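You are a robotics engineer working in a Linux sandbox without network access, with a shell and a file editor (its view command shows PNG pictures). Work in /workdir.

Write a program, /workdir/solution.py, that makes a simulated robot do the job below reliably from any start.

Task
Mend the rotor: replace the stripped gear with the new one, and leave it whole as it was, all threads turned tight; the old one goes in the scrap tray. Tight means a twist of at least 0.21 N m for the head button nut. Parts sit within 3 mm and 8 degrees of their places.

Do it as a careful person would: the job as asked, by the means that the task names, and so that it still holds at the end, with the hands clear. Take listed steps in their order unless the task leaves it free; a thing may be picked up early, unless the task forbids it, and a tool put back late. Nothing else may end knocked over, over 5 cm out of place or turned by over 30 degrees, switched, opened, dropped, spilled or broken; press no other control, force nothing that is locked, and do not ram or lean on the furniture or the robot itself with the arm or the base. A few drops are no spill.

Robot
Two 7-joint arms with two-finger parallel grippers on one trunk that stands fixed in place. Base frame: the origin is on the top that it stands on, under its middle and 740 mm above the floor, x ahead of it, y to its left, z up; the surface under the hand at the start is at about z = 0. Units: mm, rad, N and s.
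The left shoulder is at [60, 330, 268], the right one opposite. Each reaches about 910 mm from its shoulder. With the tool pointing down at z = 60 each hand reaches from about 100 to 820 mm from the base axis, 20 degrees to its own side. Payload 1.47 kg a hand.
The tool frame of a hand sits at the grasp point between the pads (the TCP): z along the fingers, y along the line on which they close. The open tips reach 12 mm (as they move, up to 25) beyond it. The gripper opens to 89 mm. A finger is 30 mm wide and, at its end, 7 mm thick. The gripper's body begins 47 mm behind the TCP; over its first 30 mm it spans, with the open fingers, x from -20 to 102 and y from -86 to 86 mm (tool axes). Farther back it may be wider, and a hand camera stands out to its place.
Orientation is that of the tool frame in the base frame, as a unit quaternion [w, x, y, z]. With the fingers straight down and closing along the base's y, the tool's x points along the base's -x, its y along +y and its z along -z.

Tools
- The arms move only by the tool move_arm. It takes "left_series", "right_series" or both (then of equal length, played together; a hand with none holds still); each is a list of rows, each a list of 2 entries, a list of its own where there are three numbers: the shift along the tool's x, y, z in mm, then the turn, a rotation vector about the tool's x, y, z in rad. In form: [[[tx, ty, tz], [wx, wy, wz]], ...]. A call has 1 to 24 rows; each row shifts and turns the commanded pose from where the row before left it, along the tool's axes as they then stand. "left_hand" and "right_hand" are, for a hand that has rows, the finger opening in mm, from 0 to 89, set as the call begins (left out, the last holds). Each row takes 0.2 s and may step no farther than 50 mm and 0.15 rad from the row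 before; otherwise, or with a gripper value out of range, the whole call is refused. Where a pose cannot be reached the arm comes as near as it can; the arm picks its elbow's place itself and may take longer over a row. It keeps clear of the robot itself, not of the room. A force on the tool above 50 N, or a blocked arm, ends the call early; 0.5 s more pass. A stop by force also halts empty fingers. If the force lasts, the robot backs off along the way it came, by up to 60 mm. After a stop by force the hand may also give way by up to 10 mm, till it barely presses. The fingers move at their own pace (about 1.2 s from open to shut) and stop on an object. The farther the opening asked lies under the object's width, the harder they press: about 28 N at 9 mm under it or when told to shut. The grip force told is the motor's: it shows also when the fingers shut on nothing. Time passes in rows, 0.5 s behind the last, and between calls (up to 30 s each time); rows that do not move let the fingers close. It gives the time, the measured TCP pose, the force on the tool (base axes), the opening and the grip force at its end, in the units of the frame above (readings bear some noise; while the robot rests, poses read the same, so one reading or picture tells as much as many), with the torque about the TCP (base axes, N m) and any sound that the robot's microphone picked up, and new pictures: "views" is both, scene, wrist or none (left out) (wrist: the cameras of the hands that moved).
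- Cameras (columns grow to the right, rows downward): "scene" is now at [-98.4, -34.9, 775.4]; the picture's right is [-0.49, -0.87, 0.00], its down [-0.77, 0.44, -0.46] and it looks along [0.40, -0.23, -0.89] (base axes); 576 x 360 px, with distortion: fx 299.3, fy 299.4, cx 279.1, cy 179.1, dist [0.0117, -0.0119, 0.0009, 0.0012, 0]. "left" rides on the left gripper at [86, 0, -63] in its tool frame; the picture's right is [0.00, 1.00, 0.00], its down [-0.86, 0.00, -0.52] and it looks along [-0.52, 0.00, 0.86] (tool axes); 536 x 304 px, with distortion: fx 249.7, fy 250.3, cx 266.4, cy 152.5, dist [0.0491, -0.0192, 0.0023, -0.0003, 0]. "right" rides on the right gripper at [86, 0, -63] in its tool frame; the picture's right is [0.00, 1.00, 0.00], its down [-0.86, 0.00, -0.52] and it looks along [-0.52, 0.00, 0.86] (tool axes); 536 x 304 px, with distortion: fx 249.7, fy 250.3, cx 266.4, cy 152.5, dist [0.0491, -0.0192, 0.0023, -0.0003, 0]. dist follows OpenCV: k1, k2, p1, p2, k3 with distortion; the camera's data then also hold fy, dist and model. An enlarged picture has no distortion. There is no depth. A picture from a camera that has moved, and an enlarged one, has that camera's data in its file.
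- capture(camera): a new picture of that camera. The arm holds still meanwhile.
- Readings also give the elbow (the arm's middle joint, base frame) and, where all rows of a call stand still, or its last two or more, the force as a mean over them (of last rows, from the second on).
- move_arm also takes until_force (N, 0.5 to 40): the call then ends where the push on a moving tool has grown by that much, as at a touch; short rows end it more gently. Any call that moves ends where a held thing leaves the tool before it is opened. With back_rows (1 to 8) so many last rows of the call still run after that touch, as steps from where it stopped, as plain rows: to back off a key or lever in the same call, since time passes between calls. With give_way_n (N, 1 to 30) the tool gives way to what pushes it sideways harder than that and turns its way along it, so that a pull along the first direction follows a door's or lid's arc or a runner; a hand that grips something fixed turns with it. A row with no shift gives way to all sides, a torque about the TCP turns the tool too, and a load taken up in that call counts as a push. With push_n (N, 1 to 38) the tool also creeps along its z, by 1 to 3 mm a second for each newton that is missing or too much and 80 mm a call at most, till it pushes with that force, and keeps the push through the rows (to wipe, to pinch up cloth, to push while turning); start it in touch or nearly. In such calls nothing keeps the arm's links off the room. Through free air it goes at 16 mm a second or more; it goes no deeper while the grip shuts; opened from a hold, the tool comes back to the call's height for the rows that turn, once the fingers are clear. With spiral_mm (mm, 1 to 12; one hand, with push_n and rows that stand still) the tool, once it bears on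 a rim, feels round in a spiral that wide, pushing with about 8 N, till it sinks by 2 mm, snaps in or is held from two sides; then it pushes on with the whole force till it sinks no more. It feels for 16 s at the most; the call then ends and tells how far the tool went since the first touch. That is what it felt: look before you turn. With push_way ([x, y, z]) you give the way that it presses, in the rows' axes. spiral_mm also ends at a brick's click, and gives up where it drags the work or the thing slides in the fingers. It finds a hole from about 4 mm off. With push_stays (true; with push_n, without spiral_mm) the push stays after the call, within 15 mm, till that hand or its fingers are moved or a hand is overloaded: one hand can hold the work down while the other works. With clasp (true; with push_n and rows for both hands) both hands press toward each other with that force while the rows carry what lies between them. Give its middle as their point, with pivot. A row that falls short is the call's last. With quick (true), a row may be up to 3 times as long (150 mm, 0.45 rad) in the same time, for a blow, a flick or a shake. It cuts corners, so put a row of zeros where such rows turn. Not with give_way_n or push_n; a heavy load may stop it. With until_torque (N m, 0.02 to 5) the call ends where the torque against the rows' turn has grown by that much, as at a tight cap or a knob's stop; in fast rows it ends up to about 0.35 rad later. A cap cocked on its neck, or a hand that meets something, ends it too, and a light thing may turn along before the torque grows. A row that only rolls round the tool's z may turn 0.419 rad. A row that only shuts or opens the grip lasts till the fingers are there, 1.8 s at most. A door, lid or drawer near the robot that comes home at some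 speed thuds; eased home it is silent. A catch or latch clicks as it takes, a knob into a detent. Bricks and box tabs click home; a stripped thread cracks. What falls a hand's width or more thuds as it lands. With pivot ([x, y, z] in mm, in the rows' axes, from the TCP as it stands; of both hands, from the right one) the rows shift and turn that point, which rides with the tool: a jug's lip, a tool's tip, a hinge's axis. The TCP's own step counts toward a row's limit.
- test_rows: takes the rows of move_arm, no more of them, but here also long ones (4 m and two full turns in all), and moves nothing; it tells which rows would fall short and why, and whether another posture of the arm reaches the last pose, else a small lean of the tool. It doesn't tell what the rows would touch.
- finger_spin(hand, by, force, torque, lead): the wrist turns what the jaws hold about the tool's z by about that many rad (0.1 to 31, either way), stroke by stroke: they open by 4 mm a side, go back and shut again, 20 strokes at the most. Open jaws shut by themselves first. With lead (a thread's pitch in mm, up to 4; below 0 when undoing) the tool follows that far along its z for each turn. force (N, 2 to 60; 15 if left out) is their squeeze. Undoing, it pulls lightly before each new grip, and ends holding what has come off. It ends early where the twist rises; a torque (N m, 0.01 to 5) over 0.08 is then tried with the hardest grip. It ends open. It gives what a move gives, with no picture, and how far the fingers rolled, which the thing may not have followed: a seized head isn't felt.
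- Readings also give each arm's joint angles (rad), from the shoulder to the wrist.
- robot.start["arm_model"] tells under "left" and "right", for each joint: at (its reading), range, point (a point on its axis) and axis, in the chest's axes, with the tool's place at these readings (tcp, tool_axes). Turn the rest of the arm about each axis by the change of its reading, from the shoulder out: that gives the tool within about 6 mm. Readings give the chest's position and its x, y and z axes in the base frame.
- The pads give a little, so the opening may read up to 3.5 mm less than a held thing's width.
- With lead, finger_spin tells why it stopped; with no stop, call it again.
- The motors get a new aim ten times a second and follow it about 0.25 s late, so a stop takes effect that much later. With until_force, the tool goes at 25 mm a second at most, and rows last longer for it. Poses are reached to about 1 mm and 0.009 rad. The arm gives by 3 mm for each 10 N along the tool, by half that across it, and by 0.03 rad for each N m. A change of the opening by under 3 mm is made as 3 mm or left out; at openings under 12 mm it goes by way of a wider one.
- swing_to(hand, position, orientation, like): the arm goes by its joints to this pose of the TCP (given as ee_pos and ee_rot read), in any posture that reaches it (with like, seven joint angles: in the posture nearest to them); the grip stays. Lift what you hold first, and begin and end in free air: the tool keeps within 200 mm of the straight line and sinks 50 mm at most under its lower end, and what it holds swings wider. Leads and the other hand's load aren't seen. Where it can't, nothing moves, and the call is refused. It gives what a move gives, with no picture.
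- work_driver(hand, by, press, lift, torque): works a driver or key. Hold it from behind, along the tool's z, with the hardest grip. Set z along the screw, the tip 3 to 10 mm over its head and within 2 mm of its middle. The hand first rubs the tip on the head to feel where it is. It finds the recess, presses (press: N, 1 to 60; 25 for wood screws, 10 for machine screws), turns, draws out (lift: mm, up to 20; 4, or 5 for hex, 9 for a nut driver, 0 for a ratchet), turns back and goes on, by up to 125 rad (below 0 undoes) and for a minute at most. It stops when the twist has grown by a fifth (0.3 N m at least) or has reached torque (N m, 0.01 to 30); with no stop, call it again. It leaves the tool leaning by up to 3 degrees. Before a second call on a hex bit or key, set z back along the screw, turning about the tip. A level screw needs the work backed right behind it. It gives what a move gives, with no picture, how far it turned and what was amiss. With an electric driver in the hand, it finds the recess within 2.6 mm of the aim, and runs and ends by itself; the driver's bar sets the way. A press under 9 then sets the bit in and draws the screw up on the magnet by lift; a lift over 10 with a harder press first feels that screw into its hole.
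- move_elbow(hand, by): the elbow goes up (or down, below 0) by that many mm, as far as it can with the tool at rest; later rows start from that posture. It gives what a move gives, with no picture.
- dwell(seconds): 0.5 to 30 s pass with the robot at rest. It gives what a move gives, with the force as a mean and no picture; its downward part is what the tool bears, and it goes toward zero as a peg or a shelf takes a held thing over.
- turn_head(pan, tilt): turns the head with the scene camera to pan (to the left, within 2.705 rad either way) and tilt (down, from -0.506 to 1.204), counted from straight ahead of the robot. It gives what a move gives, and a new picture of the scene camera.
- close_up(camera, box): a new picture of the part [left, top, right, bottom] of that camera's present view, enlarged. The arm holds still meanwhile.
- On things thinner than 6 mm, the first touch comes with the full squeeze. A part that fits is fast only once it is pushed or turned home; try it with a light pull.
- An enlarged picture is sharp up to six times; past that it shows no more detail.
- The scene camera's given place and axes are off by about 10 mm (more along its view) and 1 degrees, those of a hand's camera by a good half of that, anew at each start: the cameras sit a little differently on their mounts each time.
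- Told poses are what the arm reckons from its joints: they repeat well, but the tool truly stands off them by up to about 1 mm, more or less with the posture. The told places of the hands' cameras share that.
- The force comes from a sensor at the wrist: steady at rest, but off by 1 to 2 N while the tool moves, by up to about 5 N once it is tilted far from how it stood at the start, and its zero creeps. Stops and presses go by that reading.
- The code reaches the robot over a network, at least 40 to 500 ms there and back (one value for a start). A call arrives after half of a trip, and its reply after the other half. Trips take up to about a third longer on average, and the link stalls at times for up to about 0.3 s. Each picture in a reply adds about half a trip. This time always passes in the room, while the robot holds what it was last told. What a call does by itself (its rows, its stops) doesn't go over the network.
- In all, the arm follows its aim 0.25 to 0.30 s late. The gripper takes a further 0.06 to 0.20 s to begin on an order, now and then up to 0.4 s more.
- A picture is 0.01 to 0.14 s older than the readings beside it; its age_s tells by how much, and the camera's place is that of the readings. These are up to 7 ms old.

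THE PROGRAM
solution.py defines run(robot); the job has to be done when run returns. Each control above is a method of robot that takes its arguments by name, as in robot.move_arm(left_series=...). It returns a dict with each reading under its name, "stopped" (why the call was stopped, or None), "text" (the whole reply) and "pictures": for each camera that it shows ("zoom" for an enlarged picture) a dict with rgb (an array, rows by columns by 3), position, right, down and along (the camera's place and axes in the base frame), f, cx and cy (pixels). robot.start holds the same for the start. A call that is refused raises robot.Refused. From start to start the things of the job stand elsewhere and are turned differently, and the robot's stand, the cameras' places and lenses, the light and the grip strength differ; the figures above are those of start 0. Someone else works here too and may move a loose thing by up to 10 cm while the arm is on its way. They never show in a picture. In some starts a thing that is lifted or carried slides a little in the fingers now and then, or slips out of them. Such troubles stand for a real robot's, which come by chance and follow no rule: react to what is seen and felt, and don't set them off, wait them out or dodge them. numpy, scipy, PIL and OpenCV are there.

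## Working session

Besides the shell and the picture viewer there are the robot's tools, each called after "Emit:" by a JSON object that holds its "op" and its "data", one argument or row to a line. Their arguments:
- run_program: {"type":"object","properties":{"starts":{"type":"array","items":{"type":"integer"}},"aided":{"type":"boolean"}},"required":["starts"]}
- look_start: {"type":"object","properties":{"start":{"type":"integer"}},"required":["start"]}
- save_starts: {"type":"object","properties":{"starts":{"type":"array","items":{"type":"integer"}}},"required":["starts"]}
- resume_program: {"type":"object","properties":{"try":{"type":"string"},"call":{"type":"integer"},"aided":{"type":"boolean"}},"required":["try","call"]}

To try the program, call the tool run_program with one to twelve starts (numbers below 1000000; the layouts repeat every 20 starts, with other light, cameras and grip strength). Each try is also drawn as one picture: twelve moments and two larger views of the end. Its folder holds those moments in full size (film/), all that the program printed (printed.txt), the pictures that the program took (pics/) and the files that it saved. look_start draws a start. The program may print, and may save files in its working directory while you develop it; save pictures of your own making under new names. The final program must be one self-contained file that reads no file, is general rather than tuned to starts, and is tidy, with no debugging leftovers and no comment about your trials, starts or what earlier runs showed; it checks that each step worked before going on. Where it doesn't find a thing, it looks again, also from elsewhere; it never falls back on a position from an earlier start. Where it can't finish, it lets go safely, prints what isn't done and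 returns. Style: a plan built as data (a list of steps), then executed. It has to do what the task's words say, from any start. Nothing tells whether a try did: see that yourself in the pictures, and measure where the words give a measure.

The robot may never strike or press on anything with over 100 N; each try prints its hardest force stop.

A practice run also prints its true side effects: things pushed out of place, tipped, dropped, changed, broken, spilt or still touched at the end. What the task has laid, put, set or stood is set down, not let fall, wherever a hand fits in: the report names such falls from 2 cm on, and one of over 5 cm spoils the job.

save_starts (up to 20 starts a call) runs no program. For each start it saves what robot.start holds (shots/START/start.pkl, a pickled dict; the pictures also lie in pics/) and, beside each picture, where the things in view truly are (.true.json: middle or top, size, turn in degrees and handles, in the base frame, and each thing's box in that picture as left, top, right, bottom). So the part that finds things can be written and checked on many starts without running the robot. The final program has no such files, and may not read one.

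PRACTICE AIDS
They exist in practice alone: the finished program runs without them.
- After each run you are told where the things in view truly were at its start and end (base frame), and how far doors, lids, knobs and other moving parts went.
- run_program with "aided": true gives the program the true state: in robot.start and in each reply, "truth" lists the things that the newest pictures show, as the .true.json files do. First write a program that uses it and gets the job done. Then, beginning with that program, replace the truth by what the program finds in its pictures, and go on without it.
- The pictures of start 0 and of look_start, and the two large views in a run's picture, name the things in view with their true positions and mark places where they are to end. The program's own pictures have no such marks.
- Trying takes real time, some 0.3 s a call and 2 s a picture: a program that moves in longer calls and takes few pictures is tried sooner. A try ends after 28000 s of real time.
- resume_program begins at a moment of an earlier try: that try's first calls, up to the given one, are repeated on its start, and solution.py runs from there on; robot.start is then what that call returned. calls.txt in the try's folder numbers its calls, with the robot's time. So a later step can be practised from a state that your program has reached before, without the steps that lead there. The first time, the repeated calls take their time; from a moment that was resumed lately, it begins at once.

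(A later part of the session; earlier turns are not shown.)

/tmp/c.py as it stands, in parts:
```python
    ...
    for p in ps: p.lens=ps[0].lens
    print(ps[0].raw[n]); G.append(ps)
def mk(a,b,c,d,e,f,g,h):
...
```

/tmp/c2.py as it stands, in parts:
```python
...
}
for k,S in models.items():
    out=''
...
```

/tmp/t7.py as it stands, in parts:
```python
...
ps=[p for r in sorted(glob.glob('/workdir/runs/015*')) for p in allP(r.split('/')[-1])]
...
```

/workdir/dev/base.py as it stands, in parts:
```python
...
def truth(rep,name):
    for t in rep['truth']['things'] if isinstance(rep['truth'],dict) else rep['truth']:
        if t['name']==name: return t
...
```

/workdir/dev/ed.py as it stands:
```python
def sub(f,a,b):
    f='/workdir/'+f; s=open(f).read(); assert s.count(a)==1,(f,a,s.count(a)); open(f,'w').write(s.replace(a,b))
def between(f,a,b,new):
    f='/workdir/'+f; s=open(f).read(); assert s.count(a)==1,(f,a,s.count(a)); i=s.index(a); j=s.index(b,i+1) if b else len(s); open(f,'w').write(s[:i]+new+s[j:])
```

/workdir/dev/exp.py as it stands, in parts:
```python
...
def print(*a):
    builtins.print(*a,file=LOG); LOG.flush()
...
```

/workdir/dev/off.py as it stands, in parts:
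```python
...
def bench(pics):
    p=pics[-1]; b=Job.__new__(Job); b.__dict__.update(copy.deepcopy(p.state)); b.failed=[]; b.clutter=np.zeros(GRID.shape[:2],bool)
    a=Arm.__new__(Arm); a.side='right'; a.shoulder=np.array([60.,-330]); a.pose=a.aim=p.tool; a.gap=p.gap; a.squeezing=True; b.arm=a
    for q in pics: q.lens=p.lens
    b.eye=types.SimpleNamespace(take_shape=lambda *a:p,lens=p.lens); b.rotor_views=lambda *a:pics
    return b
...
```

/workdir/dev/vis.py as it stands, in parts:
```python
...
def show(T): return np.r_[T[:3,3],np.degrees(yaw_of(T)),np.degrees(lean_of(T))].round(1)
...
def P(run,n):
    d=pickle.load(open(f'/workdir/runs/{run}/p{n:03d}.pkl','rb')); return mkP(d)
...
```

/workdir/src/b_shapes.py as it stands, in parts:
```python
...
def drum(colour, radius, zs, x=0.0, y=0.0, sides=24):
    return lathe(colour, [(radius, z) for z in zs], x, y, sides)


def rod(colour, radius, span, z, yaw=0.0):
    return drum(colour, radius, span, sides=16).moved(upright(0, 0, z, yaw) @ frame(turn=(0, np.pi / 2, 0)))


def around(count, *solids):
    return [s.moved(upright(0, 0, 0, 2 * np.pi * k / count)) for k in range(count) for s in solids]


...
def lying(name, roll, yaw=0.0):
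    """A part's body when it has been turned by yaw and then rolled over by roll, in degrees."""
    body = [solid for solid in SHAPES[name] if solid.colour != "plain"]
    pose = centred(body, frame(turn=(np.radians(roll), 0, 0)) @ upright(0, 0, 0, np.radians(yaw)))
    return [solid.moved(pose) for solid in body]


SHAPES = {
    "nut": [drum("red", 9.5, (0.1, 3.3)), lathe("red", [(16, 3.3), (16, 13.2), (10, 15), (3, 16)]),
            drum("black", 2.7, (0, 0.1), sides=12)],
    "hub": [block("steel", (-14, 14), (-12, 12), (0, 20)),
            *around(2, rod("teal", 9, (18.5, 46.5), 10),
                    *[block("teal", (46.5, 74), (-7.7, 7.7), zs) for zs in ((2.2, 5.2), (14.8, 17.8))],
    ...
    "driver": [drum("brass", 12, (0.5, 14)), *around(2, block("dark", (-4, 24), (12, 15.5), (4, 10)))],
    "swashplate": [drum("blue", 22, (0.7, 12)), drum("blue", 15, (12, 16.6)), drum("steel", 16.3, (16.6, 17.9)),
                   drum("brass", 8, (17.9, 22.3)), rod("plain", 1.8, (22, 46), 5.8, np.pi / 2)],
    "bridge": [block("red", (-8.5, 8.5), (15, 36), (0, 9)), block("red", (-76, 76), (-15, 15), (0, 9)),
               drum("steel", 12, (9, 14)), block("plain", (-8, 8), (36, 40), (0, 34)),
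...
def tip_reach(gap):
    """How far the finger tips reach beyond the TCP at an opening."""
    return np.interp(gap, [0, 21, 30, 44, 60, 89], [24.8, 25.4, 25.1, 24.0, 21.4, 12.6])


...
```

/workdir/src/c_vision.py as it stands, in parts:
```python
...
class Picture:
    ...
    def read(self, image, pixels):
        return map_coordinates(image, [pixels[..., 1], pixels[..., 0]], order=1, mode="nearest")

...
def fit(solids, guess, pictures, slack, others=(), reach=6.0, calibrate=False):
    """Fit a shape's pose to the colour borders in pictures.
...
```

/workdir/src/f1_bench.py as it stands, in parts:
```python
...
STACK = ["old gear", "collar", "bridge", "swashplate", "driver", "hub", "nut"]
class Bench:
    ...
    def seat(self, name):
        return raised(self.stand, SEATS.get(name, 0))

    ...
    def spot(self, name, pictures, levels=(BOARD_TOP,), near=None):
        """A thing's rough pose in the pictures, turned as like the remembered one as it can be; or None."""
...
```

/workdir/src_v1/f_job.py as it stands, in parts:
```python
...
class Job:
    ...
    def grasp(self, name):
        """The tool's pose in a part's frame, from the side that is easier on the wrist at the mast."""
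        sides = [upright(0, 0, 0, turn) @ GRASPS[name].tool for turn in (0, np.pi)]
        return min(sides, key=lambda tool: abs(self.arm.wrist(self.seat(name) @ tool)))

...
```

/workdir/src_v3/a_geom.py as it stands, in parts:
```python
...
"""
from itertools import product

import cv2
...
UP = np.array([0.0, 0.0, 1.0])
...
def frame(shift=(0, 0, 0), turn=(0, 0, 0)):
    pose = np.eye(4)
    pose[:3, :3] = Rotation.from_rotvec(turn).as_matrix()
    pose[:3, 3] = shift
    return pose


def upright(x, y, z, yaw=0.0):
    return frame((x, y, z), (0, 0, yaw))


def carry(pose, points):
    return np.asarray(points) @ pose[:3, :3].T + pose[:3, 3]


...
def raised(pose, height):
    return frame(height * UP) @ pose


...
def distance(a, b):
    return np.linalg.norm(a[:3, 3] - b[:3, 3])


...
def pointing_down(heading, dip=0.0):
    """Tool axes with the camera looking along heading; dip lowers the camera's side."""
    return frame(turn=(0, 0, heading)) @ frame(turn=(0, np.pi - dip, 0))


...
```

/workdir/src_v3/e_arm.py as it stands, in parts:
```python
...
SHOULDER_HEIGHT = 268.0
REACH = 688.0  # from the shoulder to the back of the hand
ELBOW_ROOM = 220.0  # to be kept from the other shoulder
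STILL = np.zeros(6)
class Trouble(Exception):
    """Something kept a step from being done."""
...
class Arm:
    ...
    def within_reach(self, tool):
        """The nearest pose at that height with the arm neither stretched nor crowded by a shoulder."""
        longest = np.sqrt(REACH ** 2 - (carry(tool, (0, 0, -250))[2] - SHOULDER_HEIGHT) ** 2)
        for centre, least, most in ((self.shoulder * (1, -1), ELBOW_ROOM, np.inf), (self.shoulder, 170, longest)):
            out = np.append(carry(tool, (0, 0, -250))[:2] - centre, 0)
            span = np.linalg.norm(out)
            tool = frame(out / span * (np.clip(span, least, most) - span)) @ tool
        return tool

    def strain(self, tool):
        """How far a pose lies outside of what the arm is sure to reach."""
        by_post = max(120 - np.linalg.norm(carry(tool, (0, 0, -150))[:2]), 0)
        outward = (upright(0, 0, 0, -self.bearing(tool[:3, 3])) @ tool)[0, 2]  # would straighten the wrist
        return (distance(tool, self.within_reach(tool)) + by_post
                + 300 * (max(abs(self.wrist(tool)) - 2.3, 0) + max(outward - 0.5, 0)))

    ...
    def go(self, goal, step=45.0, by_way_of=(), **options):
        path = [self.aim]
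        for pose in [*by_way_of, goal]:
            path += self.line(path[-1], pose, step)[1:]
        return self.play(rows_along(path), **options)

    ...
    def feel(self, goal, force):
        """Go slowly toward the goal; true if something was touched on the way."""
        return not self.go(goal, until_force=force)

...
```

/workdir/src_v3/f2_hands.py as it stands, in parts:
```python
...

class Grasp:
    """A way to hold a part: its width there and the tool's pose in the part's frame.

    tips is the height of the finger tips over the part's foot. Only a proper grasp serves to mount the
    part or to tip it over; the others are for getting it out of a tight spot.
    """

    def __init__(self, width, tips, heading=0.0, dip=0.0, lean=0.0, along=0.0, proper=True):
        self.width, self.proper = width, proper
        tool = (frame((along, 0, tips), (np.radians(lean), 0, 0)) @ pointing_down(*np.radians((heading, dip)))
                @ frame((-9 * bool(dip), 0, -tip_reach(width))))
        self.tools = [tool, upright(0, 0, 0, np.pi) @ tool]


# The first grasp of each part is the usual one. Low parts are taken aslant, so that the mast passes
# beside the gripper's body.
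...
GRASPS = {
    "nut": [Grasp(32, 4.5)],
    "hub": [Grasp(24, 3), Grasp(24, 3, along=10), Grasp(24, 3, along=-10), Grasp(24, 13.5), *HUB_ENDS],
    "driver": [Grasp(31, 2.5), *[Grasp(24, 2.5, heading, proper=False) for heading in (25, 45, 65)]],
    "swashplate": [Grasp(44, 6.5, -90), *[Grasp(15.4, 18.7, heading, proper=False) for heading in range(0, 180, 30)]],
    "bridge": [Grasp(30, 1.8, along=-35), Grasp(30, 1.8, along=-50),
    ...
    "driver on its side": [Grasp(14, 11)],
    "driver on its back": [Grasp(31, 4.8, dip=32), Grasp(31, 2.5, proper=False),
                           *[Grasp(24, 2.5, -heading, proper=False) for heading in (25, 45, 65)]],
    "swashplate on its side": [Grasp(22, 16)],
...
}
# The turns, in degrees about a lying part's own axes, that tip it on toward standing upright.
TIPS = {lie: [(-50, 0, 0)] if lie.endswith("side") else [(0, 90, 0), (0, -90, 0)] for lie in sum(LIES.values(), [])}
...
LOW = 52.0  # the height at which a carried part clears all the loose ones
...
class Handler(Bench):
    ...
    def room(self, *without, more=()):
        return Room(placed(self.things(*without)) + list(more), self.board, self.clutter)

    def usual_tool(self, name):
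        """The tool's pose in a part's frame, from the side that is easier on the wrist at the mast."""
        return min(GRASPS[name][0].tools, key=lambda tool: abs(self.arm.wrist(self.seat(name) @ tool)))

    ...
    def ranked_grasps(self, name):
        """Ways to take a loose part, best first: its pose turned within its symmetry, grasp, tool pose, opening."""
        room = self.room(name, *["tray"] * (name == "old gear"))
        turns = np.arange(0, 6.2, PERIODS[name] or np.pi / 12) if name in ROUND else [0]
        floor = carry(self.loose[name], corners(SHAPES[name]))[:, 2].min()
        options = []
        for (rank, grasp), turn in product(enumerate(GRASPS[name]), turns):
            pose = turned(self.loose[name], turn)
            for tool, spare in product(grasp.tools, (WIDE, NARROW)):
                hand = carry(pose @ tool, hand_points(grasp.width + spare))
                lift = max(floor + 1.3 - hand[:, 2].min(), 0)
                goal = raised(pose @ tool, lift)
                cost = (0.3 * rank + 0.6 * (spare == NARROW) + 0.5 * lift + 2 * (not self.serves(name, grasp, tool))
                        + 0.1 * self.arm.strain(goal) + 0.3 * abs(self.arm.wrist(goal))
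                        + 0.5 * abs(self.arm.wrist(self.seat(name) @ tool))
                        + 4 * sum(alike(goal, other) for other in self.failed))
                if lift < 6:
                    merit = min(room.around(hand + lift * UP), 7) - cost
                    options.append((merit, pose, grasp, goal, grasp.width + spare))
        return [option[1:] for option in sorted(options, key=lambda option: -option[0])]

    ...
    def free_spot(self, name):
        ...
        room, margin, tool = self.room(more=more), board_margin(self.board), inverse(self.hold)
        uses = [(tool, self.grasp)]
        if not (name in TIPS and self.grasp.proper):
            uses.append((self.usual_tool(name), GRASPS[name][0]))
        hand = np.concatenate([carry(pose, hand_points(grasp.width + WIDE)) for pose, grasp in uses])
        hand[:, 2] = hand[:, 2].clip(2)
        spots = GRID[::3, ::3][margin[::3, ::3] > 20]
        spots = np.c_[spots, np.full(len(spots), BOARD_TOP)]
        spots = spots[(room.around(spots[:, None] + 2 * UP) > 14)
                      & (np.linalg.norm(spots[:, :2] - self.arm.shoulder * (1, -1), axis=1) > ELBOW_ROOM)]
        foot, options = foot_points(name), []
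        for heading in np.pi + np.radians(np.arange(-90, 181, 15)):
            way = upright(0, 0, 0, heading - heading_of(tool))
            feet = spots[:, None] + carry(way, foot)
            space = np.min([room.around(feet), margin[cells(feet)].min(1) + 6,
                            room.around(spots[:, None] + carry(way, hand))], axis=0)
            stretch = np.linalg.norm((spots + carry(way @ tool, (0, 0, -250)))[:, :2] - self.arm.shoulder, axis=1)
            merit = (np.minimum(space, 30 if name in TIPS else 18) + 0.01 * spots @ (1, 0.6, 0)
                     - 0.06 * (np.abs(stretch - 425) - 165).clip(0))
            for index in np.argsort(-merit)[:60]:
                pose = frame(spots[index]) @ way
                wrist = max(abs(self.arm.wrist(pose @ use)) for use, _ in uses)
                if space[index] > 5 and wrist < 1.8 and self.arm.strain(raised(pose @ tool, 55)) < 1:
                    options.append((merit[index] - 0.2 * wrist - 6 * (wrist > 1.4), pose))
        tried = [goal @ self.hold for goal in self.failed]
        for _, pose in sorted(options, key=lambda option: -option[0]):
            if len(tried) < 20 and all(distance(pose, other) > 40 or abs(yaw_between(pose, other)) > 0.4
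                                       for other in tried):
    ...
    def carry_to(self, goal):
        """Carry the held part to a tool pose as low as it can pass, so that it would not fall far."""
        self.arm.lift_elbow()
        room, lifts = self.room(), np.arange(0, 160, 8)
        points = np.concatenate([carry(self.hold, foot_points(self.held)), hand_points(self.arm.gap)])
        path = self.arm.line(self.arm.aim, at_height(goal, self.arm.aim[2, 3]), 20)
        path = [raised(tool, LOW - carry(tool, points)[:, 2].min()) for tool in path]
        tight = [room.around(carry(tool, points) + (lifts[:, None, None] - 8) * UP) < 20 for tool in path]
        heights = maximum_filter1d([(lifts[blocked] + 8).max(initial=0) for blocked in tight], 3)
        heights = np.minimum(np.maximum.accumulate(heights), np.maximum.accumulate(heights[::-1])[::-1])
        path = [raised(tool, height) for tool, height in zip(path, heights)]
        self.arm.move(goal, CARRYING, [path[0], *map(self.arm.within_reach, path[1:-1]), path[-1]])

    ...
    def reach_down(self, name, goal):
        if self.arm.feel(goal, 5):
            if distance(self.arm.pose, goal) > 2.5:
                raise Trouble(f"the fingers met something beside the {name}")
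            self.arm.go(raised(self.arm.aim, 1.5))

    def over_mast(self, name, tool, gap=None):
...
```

```bash
cd /workdir && python3 - <<'E'
s=open('/tmp/c.py').read()
s=s[:s.index('def mk')].replace('print(ps[0].raw[n]); ','')+'''
pin=SHAPES[n][-1]
start=[upright(371.5,-295.8,9),upright(262.4,33.3,9,np.radians(-135)),upright(347,-317,9),upright(347,-317,9),upright(216,-46,9),upright(262,160,9,np.radians(28)),upright(331,126.5,9,np.radians(25))]
rolls=[180,90,180,180,180,90,90]
for b,d,h,c in ((2,12,22.6,'plain'),(2.5,12.5,23.3,'plain'),(2.5,12.5,23.3,'steel'),(3,12.5,23.6,'plain')):
    SHAPES['tmp']=[drum("steel",8.5,(0,b)),drum("blue",22,(b,d)),drum(c,15,(d,16.6)),drum("steel",16.3,(16.6,18.2)),drum("brass",8,(18.2,h))]
    print(b,d,h,c,[f"{a:.2f} z{T[2,3]:.1f}" for ps,T,r in zip(G,start,rolls) for T,a in [fit(lying('tmp',r),T,ps,(2,2,.7,0,0,.1*(r==90)),reach=4)]])
'''
open('/tmp/c3.py','w').write(s)
s=open('/tmp/c2.py').read()
s=s[:s.index("models=")]+'''models={(b,d,h,c):[drum("steel",8.5,(0,b)),drum("blue",22,(b,d)),drum(c,15,(d,16.6)),drum("steel",16.3,(16.6,18.2)),drum("brass",8,(18.2,h)),pin] for b,d,h,c in ((2.5,12.5,23.3,'plain'),(2.5,12.5,23.3,'steel'),(3,12.5,23.6,'plain'))}
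'''+s[s.index("for k,S in models"):]
open('/tmp/c2.py','w').write(s)
E
python3 /tmp/c3.py; python3 /tmp/c2.py
```

```text
2 12 22.6 plain ['0.85 z9.0', '0.69 z8.0', '0.87 z9.5', '0.00 z9.0', '0.57 z8.1', '0.62 z7.8', '0.66 z7.9']
2.5 12.5 23.3 plain ['0.89 z8.8', '0.66 z7.9', '0.91 z9.3', '0.00 z9.0', '0.59 z8.0', '0.59 z7.7', '0.65 z7.8']
2.5 12.5 23.3 steel ['0.89 z8.8', '0.76 z8.0', '0.91 z9.3', '0.00 z9.0', '0.59 z8.0', '0.63 z7.8', '0.69 z7.9']
3 12.5 23.6 plain ['0.88 z8.9', '0.67 z8.0', '0.92 z9.4', '0.00 z9.0', '0.56 z8.3', '0.59 z7.9', '0.66 z7.8']
166
(2.5, 12.5, 23.3, 'plain')  | check a[0.85 0.91] xy[0.6 1.2] z[-0.5  0.2  1.8] | still a[0.87 0.91] xy[0.6 2.1] z[-0.1  0.4  1.2] | locat a[0.89 0.92] xy[0.9 1.6] z[-0.3 -0.1  0.1] | sits_ a[0.71 0.74] xy[0.3 0.7] z[-1.4 -0.5  0.5]
(2.5, 12.5, 23.3, 'steel')  | check a[0.71 0.76] xy[0.6 1.2] z[-0.8  0.2  1.7] | still a[0.74 0.81] xy[0.6 2. ] z[-0.1  0.4  1.2] | locat a[0.88 0.91] xy[0.9 1.6] z[-0.3 -0.1  0.1] | sits_ a[0.73 0.74] xy[0.3 0.7] z[-1.4 -0.4  0.5]
(3, 12.5, 23.6, 'plain')  | check a[0.81 0.9 ] xy[0.5 1.3] z[-0.6  0.3  1.8] | still a[0.8  0.87] xy[0.8 2.2] z[-0.   0.5  1.3] | locat a[0.88 0.91] xy[0.8 1.6] z[-0.2 -0.   0.2] | sits_ a[0.71 0.74] xy[0.2 0.6] z[-1.4 -0.5  0.5]
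```

```bash
cd /workdir && grep -n "RAISED" runs/027_start1/log.txt | cut -c1-120; grep -n "RAISED" runs/027_start13/log.txt | cut -c1-120 | head -20; sed -n 1675,1692p runs/027_start1/log.txt | sed 's/  */ /g' | cut -c1-220; sed -n 1070,1078p runs/027_start7/log.txt | sed 's/  */ /g' | cut -c1-220;
```

```text
597:    RAISED Trouble('the fingers did not find the driver on its back')
598:   RAISED Trouble('the fingers did not find the driver on its back')
599:  RAISED Trouble('the fingers did not find the driver on its back')
600: RAISED Trouble('the fingers did not find the driver on its back')
1690: RAISED Trouble('a place is out of reach')
2128:   RAISED Trouble('the fingers did not find the nut on its side')
2129:  RAISED Trouble('the fingers did not find the nut on its side')
2130: RAISED Trouble('the fingers did not find the nut on its side')
2792:     RAISED Trouble('the swashplate is out of reach')
2793:    RAISED Trouble('the swashplate is out of reach')
2794:   RAISED Trouble('the swashplate is out of reach')
2795:  RAISED Trouble('the swashplate is out of reach')
2796: RAISED Trouble('the swashplate is out of reach')
2949:     RAISED Trouble('the swashplate is out of reach')
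2950:    RAISED Trouble('the swashplate is out of reach')
2951:   RAISED Trouble('the swashplate is out of reach')
2952:  RAISED Trouble('the swashplate is out of reach')
2953: RAISED Trouble('the swashplate is out of reach')
3110:     RAISED Trouble('the swashplate is out of reach')
3111:    RAISED Trouble('the swashplate is out of reach')
3112:   RAISED Trouble('the swashplate is out of reach')
3113:  RAISED Trouble('the swashplate is out of reach')
3114: RAISED Trouble('the swashplate is out of reach')
1052:    RAISED Trouble('the swashplate on its side cannot be made out')
1053:   RAISED Trouble('the swashplate on its side cannot be made out')
1054:  RAISED Trouble('the swashplate on its side cannot be made out')
1055: RAISED Trouble('the swashplate on its side cannot be made out')
2988:     RAISED Trouble('the nut is out of reach')
2989:    RAISED Trouble('the nut is out of reach')
2990:   RAISED Trouble('the nut is out of reach')
2991:  RAISED Trouble('the nut is out of reach')
2992: RAISED Trouble('the nut is out of reach')
3131:     RAISED Trouble('the nut is out of reach')
3132:    RAISED Trouble('the nut is out of reach')
3133:   RAISED Trouble('the nut is out of reach')
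3134:  RAISED Trouble('the nut is out of reach')
3135: RAISED Trouble('the nut is out of reach')
3273:     RAISED Trouble('the nut is out of reach')
3274:    RAISED Trouble('the nut is out of reach')
3275:   RAISED Trouble('the nut is out of reach')
3276:  RAISED Trouble('the nut is out of reach')
3277: RAISED Trouble('the nut is out of reach')
 > carry_to [ 180.3 -225.6 78.2 105. 121.9]
 #553 t981.9 move_ n23 d[-225.2 -267.6 -73.9] w[-0.05 1.57 0.21] p[179.5,-225.2,78.9] F[-0.2,-0.2,-0.4] Mz-0.02 gap20.9/28.1 q[0.4,-0.6,-1.1,3.1,0.3,1.0,-2.5] 
 ~ collar [ 173. -202. 63. -165.] tilt 90
 DRIFT collar [ 8.7 -0.2 -5.7] tilt 90 yaw 0
 < carry_to held collar [ 173.2 -201.8 52.6 -75. 0.4] err [ 0.2 0.2 -10.4] -0.0
 #554 t984.8 move_ n2 d[-40.9 -0. 25.4] w[-0. 0. 0.] {'until_force': 3} p[180.2,-224.6,35.2] F[0.5,0.1,1.3] Mz-0.02 gap20.9/27.6 q[1.0,-0.3,-1.6,3.1,0.5,0.9,-2.8] STOP stopped in row 2 (right hand): the force on the tool
 ~ collar [ 174. -201. 19. -165.] tilt 90
 DRIFT collar [ 8.6 0.1 -5.3] tilt 90 yaw 0
 #555 t986.0 move_ n1 d[0. 0. 0.] w[0. 0. 0.] {'right_hand': 25.0} p[179.9,-225.6,35.1] F[-0.1,-0.2,0.1] Mz0.03 gap24.8/0.1 q[1.0,-0.3,-1.6,3.1,0.5,0.9,-2.8] 
 ~ collar [ 173. -202. 5. -175.] tilt 90
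 DRIFT collar [-3.1 -0.5 2.3] tilt 90 yaw 0
 #556 t987.5 move_ n8 d[ -0. -0. -30.] w[-0. 0. 0.] p[181.6,-232.9,39.4] F[0.1,0.1,-0.4] Mz0.04 gap24.8/0.1 q[0.9,-0.3,-1.5,3.1,0.5,0.9,-2.8] 
 ! right hand out of reach, approached as far as the arm can: row 4 (row 4: the arm would meet the robot's body; short by 4.0 mm and 0.0 rad)
 #557 t988.5 move_ n5 d[ 0.1 -0. -19.9] w[ 0. 0. -0.] p[181.5,-232.8,39.5] F[0.0,0.0,-0.3] Mz0.03 gap24.8/0.1 q[0.9,-0.3,-1.5,3.1,0.5,0.9,-2.8] 
 ! right hand out of reach, approached as far as the arm can: row 1 (row 1: the arm would meet the robot's body; short by 4.0 mm and 0.0 rad)
 RAISED Trouble('a place is out of reach')
> recover collar
 #558 t990.1 move_ n4 d[0. 0. 0.] w[0. 0. 0.] p[181.5,-232.8,39.5] F[0.2,0.0,-0.2] Mz0.05 gap24.8/0.1 q[0.9,-0.3,-1.5,3.1,0.5,0.9,-2.8] 
 > reach_down swashplate on its back [218.7 -41.6 46.1 60. 148. ]
 #368 t607.7 move_ n1 d[23.8 0. 38.2] w[-0. 0. -0.] {'until_force': 5} p[218.6,-41.8,45.4] F[-0.2,-0.5,0.8] Mz-0.01 gap58.9/0.0 q[0.9,0.3,0.1,2.2,-0.0,1.2,0.0] 
 > still_there swashplate on its back
 #369 t607.7 close_up 
 pic 76
 fit 4s/1p agree 0.25 d[ 0.5 -0.1 0.5] w[ 0. 0. -0.1] -> [ 215.9 -46.4 9.5 -120.1 0. ]
 < still_there False [ 216.2 -46. 9. -120. 0. ] true [204.0, -49.0, 22.0] -76.0 tilt 180
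 RAISED Trouble('the swashplate on its back is no longer where it was')
 RAISED Trouble('the swashplate on its back is no longer where it was')
```

```bash
cd /workdir && sed -n 2085,2129p runs/027_start1/log.txt | grep -v "fit\|pic" | sed 's/  */ /g' | cut -c1-220; sed -n 2770,2793p runs/027_start1/log.txt | sed 's/  */ /g' | cut -c1-200 | head -12
```

```text
 #677 t1186.1 move_ n13 d[ -3.8 -53.6 -0.7] w[ 0.34 0. -1.77] p[162.3,-140.2,235.9] F[0.2,0.2,0.0] Mz0.01 gap36.0/0.0 q[1.5,-1.2,-0.4,2.8,-0.3,1.3,-0.5] 
 #678 t1186.1 close_up 
 > spot nut on its side [ 1 9 17 25 33 41 49] ([ 172.45 -178.15 9. ],70)
 < spot [ 172.7 -178.2 8.9 -104.4 0. ] 
 > settled nut on its side [ 172.7 -178.2 8.9 -104.4 0. ]
 < settled [ 172.8 -178.2 9. -104.4 0. ] 
 < locate [ 172.8 -178.2 9. -104.4 0. ] true [173.0, -178.0, 25.0] 75.0 tilt 90
 > best_grasp nut on its side
 #679 t1186.1 test_rows cpu1.3
 < best_grasp ([ 172.8 -178.2 9. -104.4 0. ],G16,[ 172.8 -178.2 45.3 75.6 180. ],30.0) 
 #680 t1189.3 move_ n1 d[0 0 0] w[0 0 0] {'hand': 'right','by': 200} p[162.2,-140.4,234.9] F[0.0,0.1,-0.1] Mz0.01 gap36.0/0.2 q[1.1,-1.1,-0.1,2.8,0.0,1.3,-0.8] 
 ! right hand out of reach, approached as far as the arm can: row 1
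 #681 t1191.3 move_ n6 d[-37.3 8.7 -8.3] w[-0.05 -0.19 0.51] {'right_hand': 30.0} p[173.0,-178.4,239.9] F[-0.1,0.2,-0.1] Mz0.01 gap30.0/0.0 q[0.9,-1.1,0.0,2.8,0.0,1.5,-0.4] 
 #682 t1192.8 move_ n4 d[ 0. -0. 149.7] w[ 0. 0. -0.] {'right_hand': 30.0} p[172.9,-179.3,89.8] F[-0.2,-0.2,-0.2] Mz0.0 gap30.0/0.1 q[0.8,-0.9,0.2,3.2,0.2,0.9,-0.5] 
 #683 t1193.8 move_ n1 d[0.3 0. 0. ] w[ 0. -0. 0.] p[172.9,-179.0,90.1] F[-0.1,0.2,-0.1] Mz0.0 gap30.0/0.0 q[0.8,-0.9,0.2,3.2,0.2,0.9,-0.5] 
 > still_there nut on its side
 #684 t1193.8 close_up 
 < still_there True [ 172.8 -178.2 9. -104.4 0. ] true [173.0, -178.0, 25.0] 75.0 tilt 90
 > reach_down nut on its side [ 172.8 -178.2 45.3 75.6 180. ]
 #685 t1195.3 move_ n1 d[ 0. -0. 45.] w[ 0. 0. -0.] {'until_force': 5} p[172.9,-178.7,84.3] F[-0.1,0.0,0.1] Mz0.0 gap30.0/0.1 q[0.7,-1.0,0.4,3.2,0.4,0.9,-0.6] 
 ! right hand out of reach, approached as far as the arm can: row 1 (row 1: the arm would meet the robot's body; short by 39.0 mm and 0.0 rad)
 > still_there nut on its side
 #686 t1195.3 close_up 
 < still_there True [ 172.8 -178.2 9. -104.4 0. ] true [173.0, -178.0, 25.0] 75.0 tilt 90
 #687 t1197.0 move_ n1 d[0. 0. 0.] w[0. 0. 0.] {'right_hand': 5.0} p[172.9,-178.7,84.2] F[0.0,0.1,0.0] Mz0.0 gap4.3/0.0 q[0.7,-1.0,0.4,3.2,0.4,0.9,-0.6] 
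 RAISED Trouble('the fingers did not find the nut on its side')
 RAISED Trouble('the fingers did not find the nut on its side')
 fit 5s/2p agree 0.92 d[-0.1 0.1 0.2] w[0.5 0.4 0. ] -> [ 192.6 -359.6 11.5 -163.1 0.6]
 fit 5s/2p agree 0.92 d[-0. 0. 0.] w[0. 0. 0.] -> [ 192.6 -359.6 11.5 -163.1 0.6]
 fit 5s/2p agree 0.90 d[ 0.3 -0.2 1.6] w[ 0. 0. -0.] -> [ 192.2 -359.5 10.6 -163.1 0. ]
 < settled [ 192.2 -359.5 9. -162.3 0. ] 
 < locate [ 192.2 -359.5 9. -162.3 0. ] err [-0.9 -0.9 0. ] -1.3
 > best_grasp swashplate
 #871 t1510.0 test_rows 
 #872 t1510.0 test_rows 
 #873 t1510.0 test_rows 
 #874 t1510.0 test_rows 
 #875 t1510.0 test_rows 
 #876 t1510.0 test_rows 
```

```bash
cd /workdir && python3 - <<'E'
import sys; sys.path.insert(0,'dev')
from ed import *
between('src/b_shapes.py','    "swashplate": [drum("blue", 22','    "bridge"','''    "swashplate": [drum("steel", 8.5, (0, 2.3)), drum("blue", 22, (2.3, 12.3)), drum("plain", 15, (12.3, 16.6)),
                   drum("steel", 16.3, (16.6, 18.2)), drum("brass", 8, (18.2, 23.2)),
                   rod("plain", 1.8, (22, 46), 5.8, np.pi / 2)],
''')
sub('src/a_geom.py','from itertools import product\n','from dataclasses import dataclass, replace\nfrom functools import cached_property\nfrom itertools import product\n')
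between('src/f2_hands.py','class Grasp:','# The first grasp','''@dataclass
class Grasp:
    """A way to hold a part: its width there and the tool's pose in the part's frame, with angles in degrees.

    tips is the height of the finger tips over the part's foot. Only a proper grasp serves to mount the
    part or to tip it over; the others are for getting it out of a tight spot.
    """

    width: float
    tips: float
    heading: float = 0.0
    dip: float = 0.0
    lean: float = 0.0
    along: float = 0.0
    proper: bool = True

    @cached_property
    def tools(self):
        heading, dip, lean = np.radians((self.heading, self.dip, self.lean))
        tool = (frame((self.along, 0, self.tips), (lean, 0, 0)) @ pointing_down(heading, dip)
                @ frame((-9 * bool(dip), 0, -tip_reach(self.width))))
        return [tool, upright(0, 0, 0, np.pi) @ tool]


''')
sub('src/f2_hands.py','*[Grasp(24, 2.5, heading, proper=False) for heading in (25, 45, 65)]]','Grasp(24, 2.5, 65, proper=False)]')
sub('src/f2_hands.py','''Grasp(31, 2.5, proper=False),
                           *[Grasp(24, 2.5, -heading, proper=False) for heading in (25, 45, 65)]],''','''Grasp(31, 2.5, proper=False), Grasp(24, 2.5, -65, proper=False)],''')
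sub('src/f2_hands.py','''# The turns, in degrees about''','''for grasps in GRASPS.values():  # close by its shoulder, the hand only gets down aslant
    grasps += [replace(grasp, tips=grasp.tips + 2, dip=28, proper=False) for grasp in grasps if not grasp.dip]

# The turns, in degrees about''')
sub('src/f2_hands.py','+ 0.1 * self.arm.strain(goal)','+ 0.4 * self.arm.strain(goal)')
sub('src/f2_hands.py','''        if self.arm.feel(goal, 5):
            if distance(self.arm.pose, goal) > 2.5:
                raise Trouble(f"the fingers met something beside the {name}")
            self.arm.go(raised(self.arm.aim, 1.5))
''','''        touched = self.arm.feel(goal, 5)
        if distance(self.arm.pose, goal) > (2.5 if touched else 4):
            raise Trouble(f"the fingers did not get down to the {name}")
        if touched:
            self.arm.go(raised(self.arm.aim, 1.5))
''')
sub('src/f2_hands.py','''        path = [raised(tool, LOW - carry(tool, points)[:, 2].min()) for tool in path]
''','''        path = [raised(tool, LOW - carry(tool, points)[:, 2].min()) for tool in path]
        path[1:-1] = map(self.arm.within_reach, path[1:-1])
''')
sub('src/f2_hands.py','''        spots = spots[(room.around(spots[:, None] + 2 * UP) > 14)
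                      & (np.linalg.norm(spots[:, :2] - self.arm.shoulder * (1, -1), axis=1) > ELBOW_ROOM)]
''','''        own, other = (np.linalg.norm(spots[:, :2] - self.arm.shoulder * (1, side), axis=1) for side in (1, -1))
        usable = (room.around(spots[:, None] + 2 * UP) > 14) & (np.minimum(own, other) > ELBOW_ROOM)
        spots, crowding = spots[usable], 0.05 * (290 - own[usable]).clip(0)
''')
sub('src/f2_hands.py','''            merit = (np.minimum(space, 30 if name in TIPS else 18) + 0.01 * spots @ (1, 0.6, 0)
                     - 0.06 * (np.abs(stretch - 425) - 165).clip(0))
''','''            merit = (np.minimum(space, 26 if name in TIPS else 18) + 0.01 * spots @ (1, 0.6, 0) - crowding
                     - 0.06 * (np.abs(stretch - 425) - 165).clip(0))
''')
sub('src/e_arm.py','''        longest = np.sqrt(REACH ** 2 - (carry(tool, (0, 0, -250))[2] - SHOULDER_HEIGHT) ** 2)
        for centre, least, most in ((self.shoulder * (1, -1), ELBOW_ROOM, np.inf), (self.shoulder, 170, longest)):
''','''        height = carry(tool, (0, 0, -250))[2] - SHOULDER_HEIGHT
        shortest, longest = np.interp(height, (60, 210), (205, 170)), np.sqrt(REACH ** 2 - height ** 2)
        for centre, least, most in ((self.shoulder * (1, -1), ELBOW_ROOM, np.inf), (self.shoulder, shortest, longest)):
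''')
sub('src/e_arm.py','ELBOW_ROOM = 220.0  # to be kept from the other shoulder','ELBOW_ROOM = 220.0  # to be kept from a shoulder')
E
./build.sh dev; python3 -c "
exec(open('dev/off.py').read())
print({k:len(v) for k,v in GRASPS.items()})
import itertools
a=Arm.__new__(Arm); a.side='right'; a.shoulder=np.array([60.,-330])
for run in sorted(os.listdir('runs')):
    if run[:3] in ('017','018','021','027'):
        p=P(run,10); b=bench([p]); b.stand=p.truth['stand']
        print(run,show(b.stand)[[0,1,3]],[round(float(b.arm.strain(b.seat(n)@b.usual_tool(n))),0) for n in STACK+['new gear']])
" | awk '!s[$2 $3 $4]++' | head -30
```

```text
1721 solution.py
{'nut': 2, 'hub': 16, 'driver': 4, 'swashplate': 14, 'bridge': 8, 'collar': 3, 'old gear': 3, 'new gear': 3, 'nut on its side': 4, 'nut on its back': 3, 'hub on its side': 10, 'hub on its back': 14, 'driver on its side': 2, 'driver on its back': 5, 'swashplate on its side': 2, 'swashplate on its back': 3, 'collar on its side': 4}
017_start0 [ 282. -247.  -72.] [0.0, 0.0, 0.0, 0.0, 0.0, 0.0, 0.0, 0.0]
017_start5 [ 271. -179.  -74.] [0.0, 0.0, 0.0, 0.0, 0.0, 0.0, 0.0, 0.0]
017_start7 [ 299. -160. -128.] [0.0, 0.0, 0.0, 0.0, 0.0, 0.0, 0.0, 0.0]
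018_start1 [ 301. -149. -146.] [0.0, 0.0, 0.0, 0.0, 0.0, 0.0, 0.0, 0.0]
018_start11 [ 305. -140.  -85.] [0.0, 0.0, 0.0, 0.0, 0.0, 0.0, 0.0, 0.0]
018_start13 [ 280. -182. -111.] [0.0, 0.0, 0.0, 0.0, 0.0, 0.0, 0.0, 0.0]
018_start14 [ 293. -175. -125.] [0.0, 0.0, 0.0, 0.0, 0.0, 0.0, 0.0, 0.0]
018_start15 [ 264. -186.  -78.] [0.0, 0.0, 0.0, 0.0, 0.0, 0.0, 0.0, 0.0]
018_start16 [ 264. -180. -116.] [0.0, 0.0, 0.0, 0.0, 0.0, 0.0, 0.0, 0.0]
018_start17 [ 247. -186. -107.] [0.0, 0.0, 0.0, 0.0, 0.0, 0.0, 0.0, 0.0]
018_start19 [ 311. -185.  -64.] [0.0, 0.0, 0.0, 0.0, 0.0, 0.0, 0.0, 0.0]
018_start2 [ 270. -166.  -87.] [0.0, 0.0, 0.0, 0.0, 0.0, 0.0, 0.0, 0.0]
018_start3 [ 268. -181.  -75.] [0.0, 0.0, 0.0, 0.0, 0.0, 0.0, 0.0, 0.0]
018_start6 [ 303. -150.  -93.] [0.0, 0.0, 0.0, 0.0, 0.0, 0.0, 0.0, 0.0]
018_start9 [ 294. -157.  -76.] [0.0, 0.0, 0.0, 0.0, 0.0, 0.0, 0.0, 0.0]
021_start17 [ 247. -185. -108.] [0.0, 0.0, 0.0, 0.0, 0.0, 0.0, 0.0, 0.0]
021_start6 [ 304. -150.  -94.] [0.0, 0.0, 0.0, 0.0, 0.0, 0.0, 0.0, 0.0]
027_start12 [ 292. -144.  -91.] [0.0, 0.0, 0.0, 0.0, 0.0, 0.0, 0.0, 0.0]
027_start13 [ 280. -183. -111.] [0.0, 0.0, 0.0, 0.0, 0.0, 0.0, 0.0, 0.0]
```

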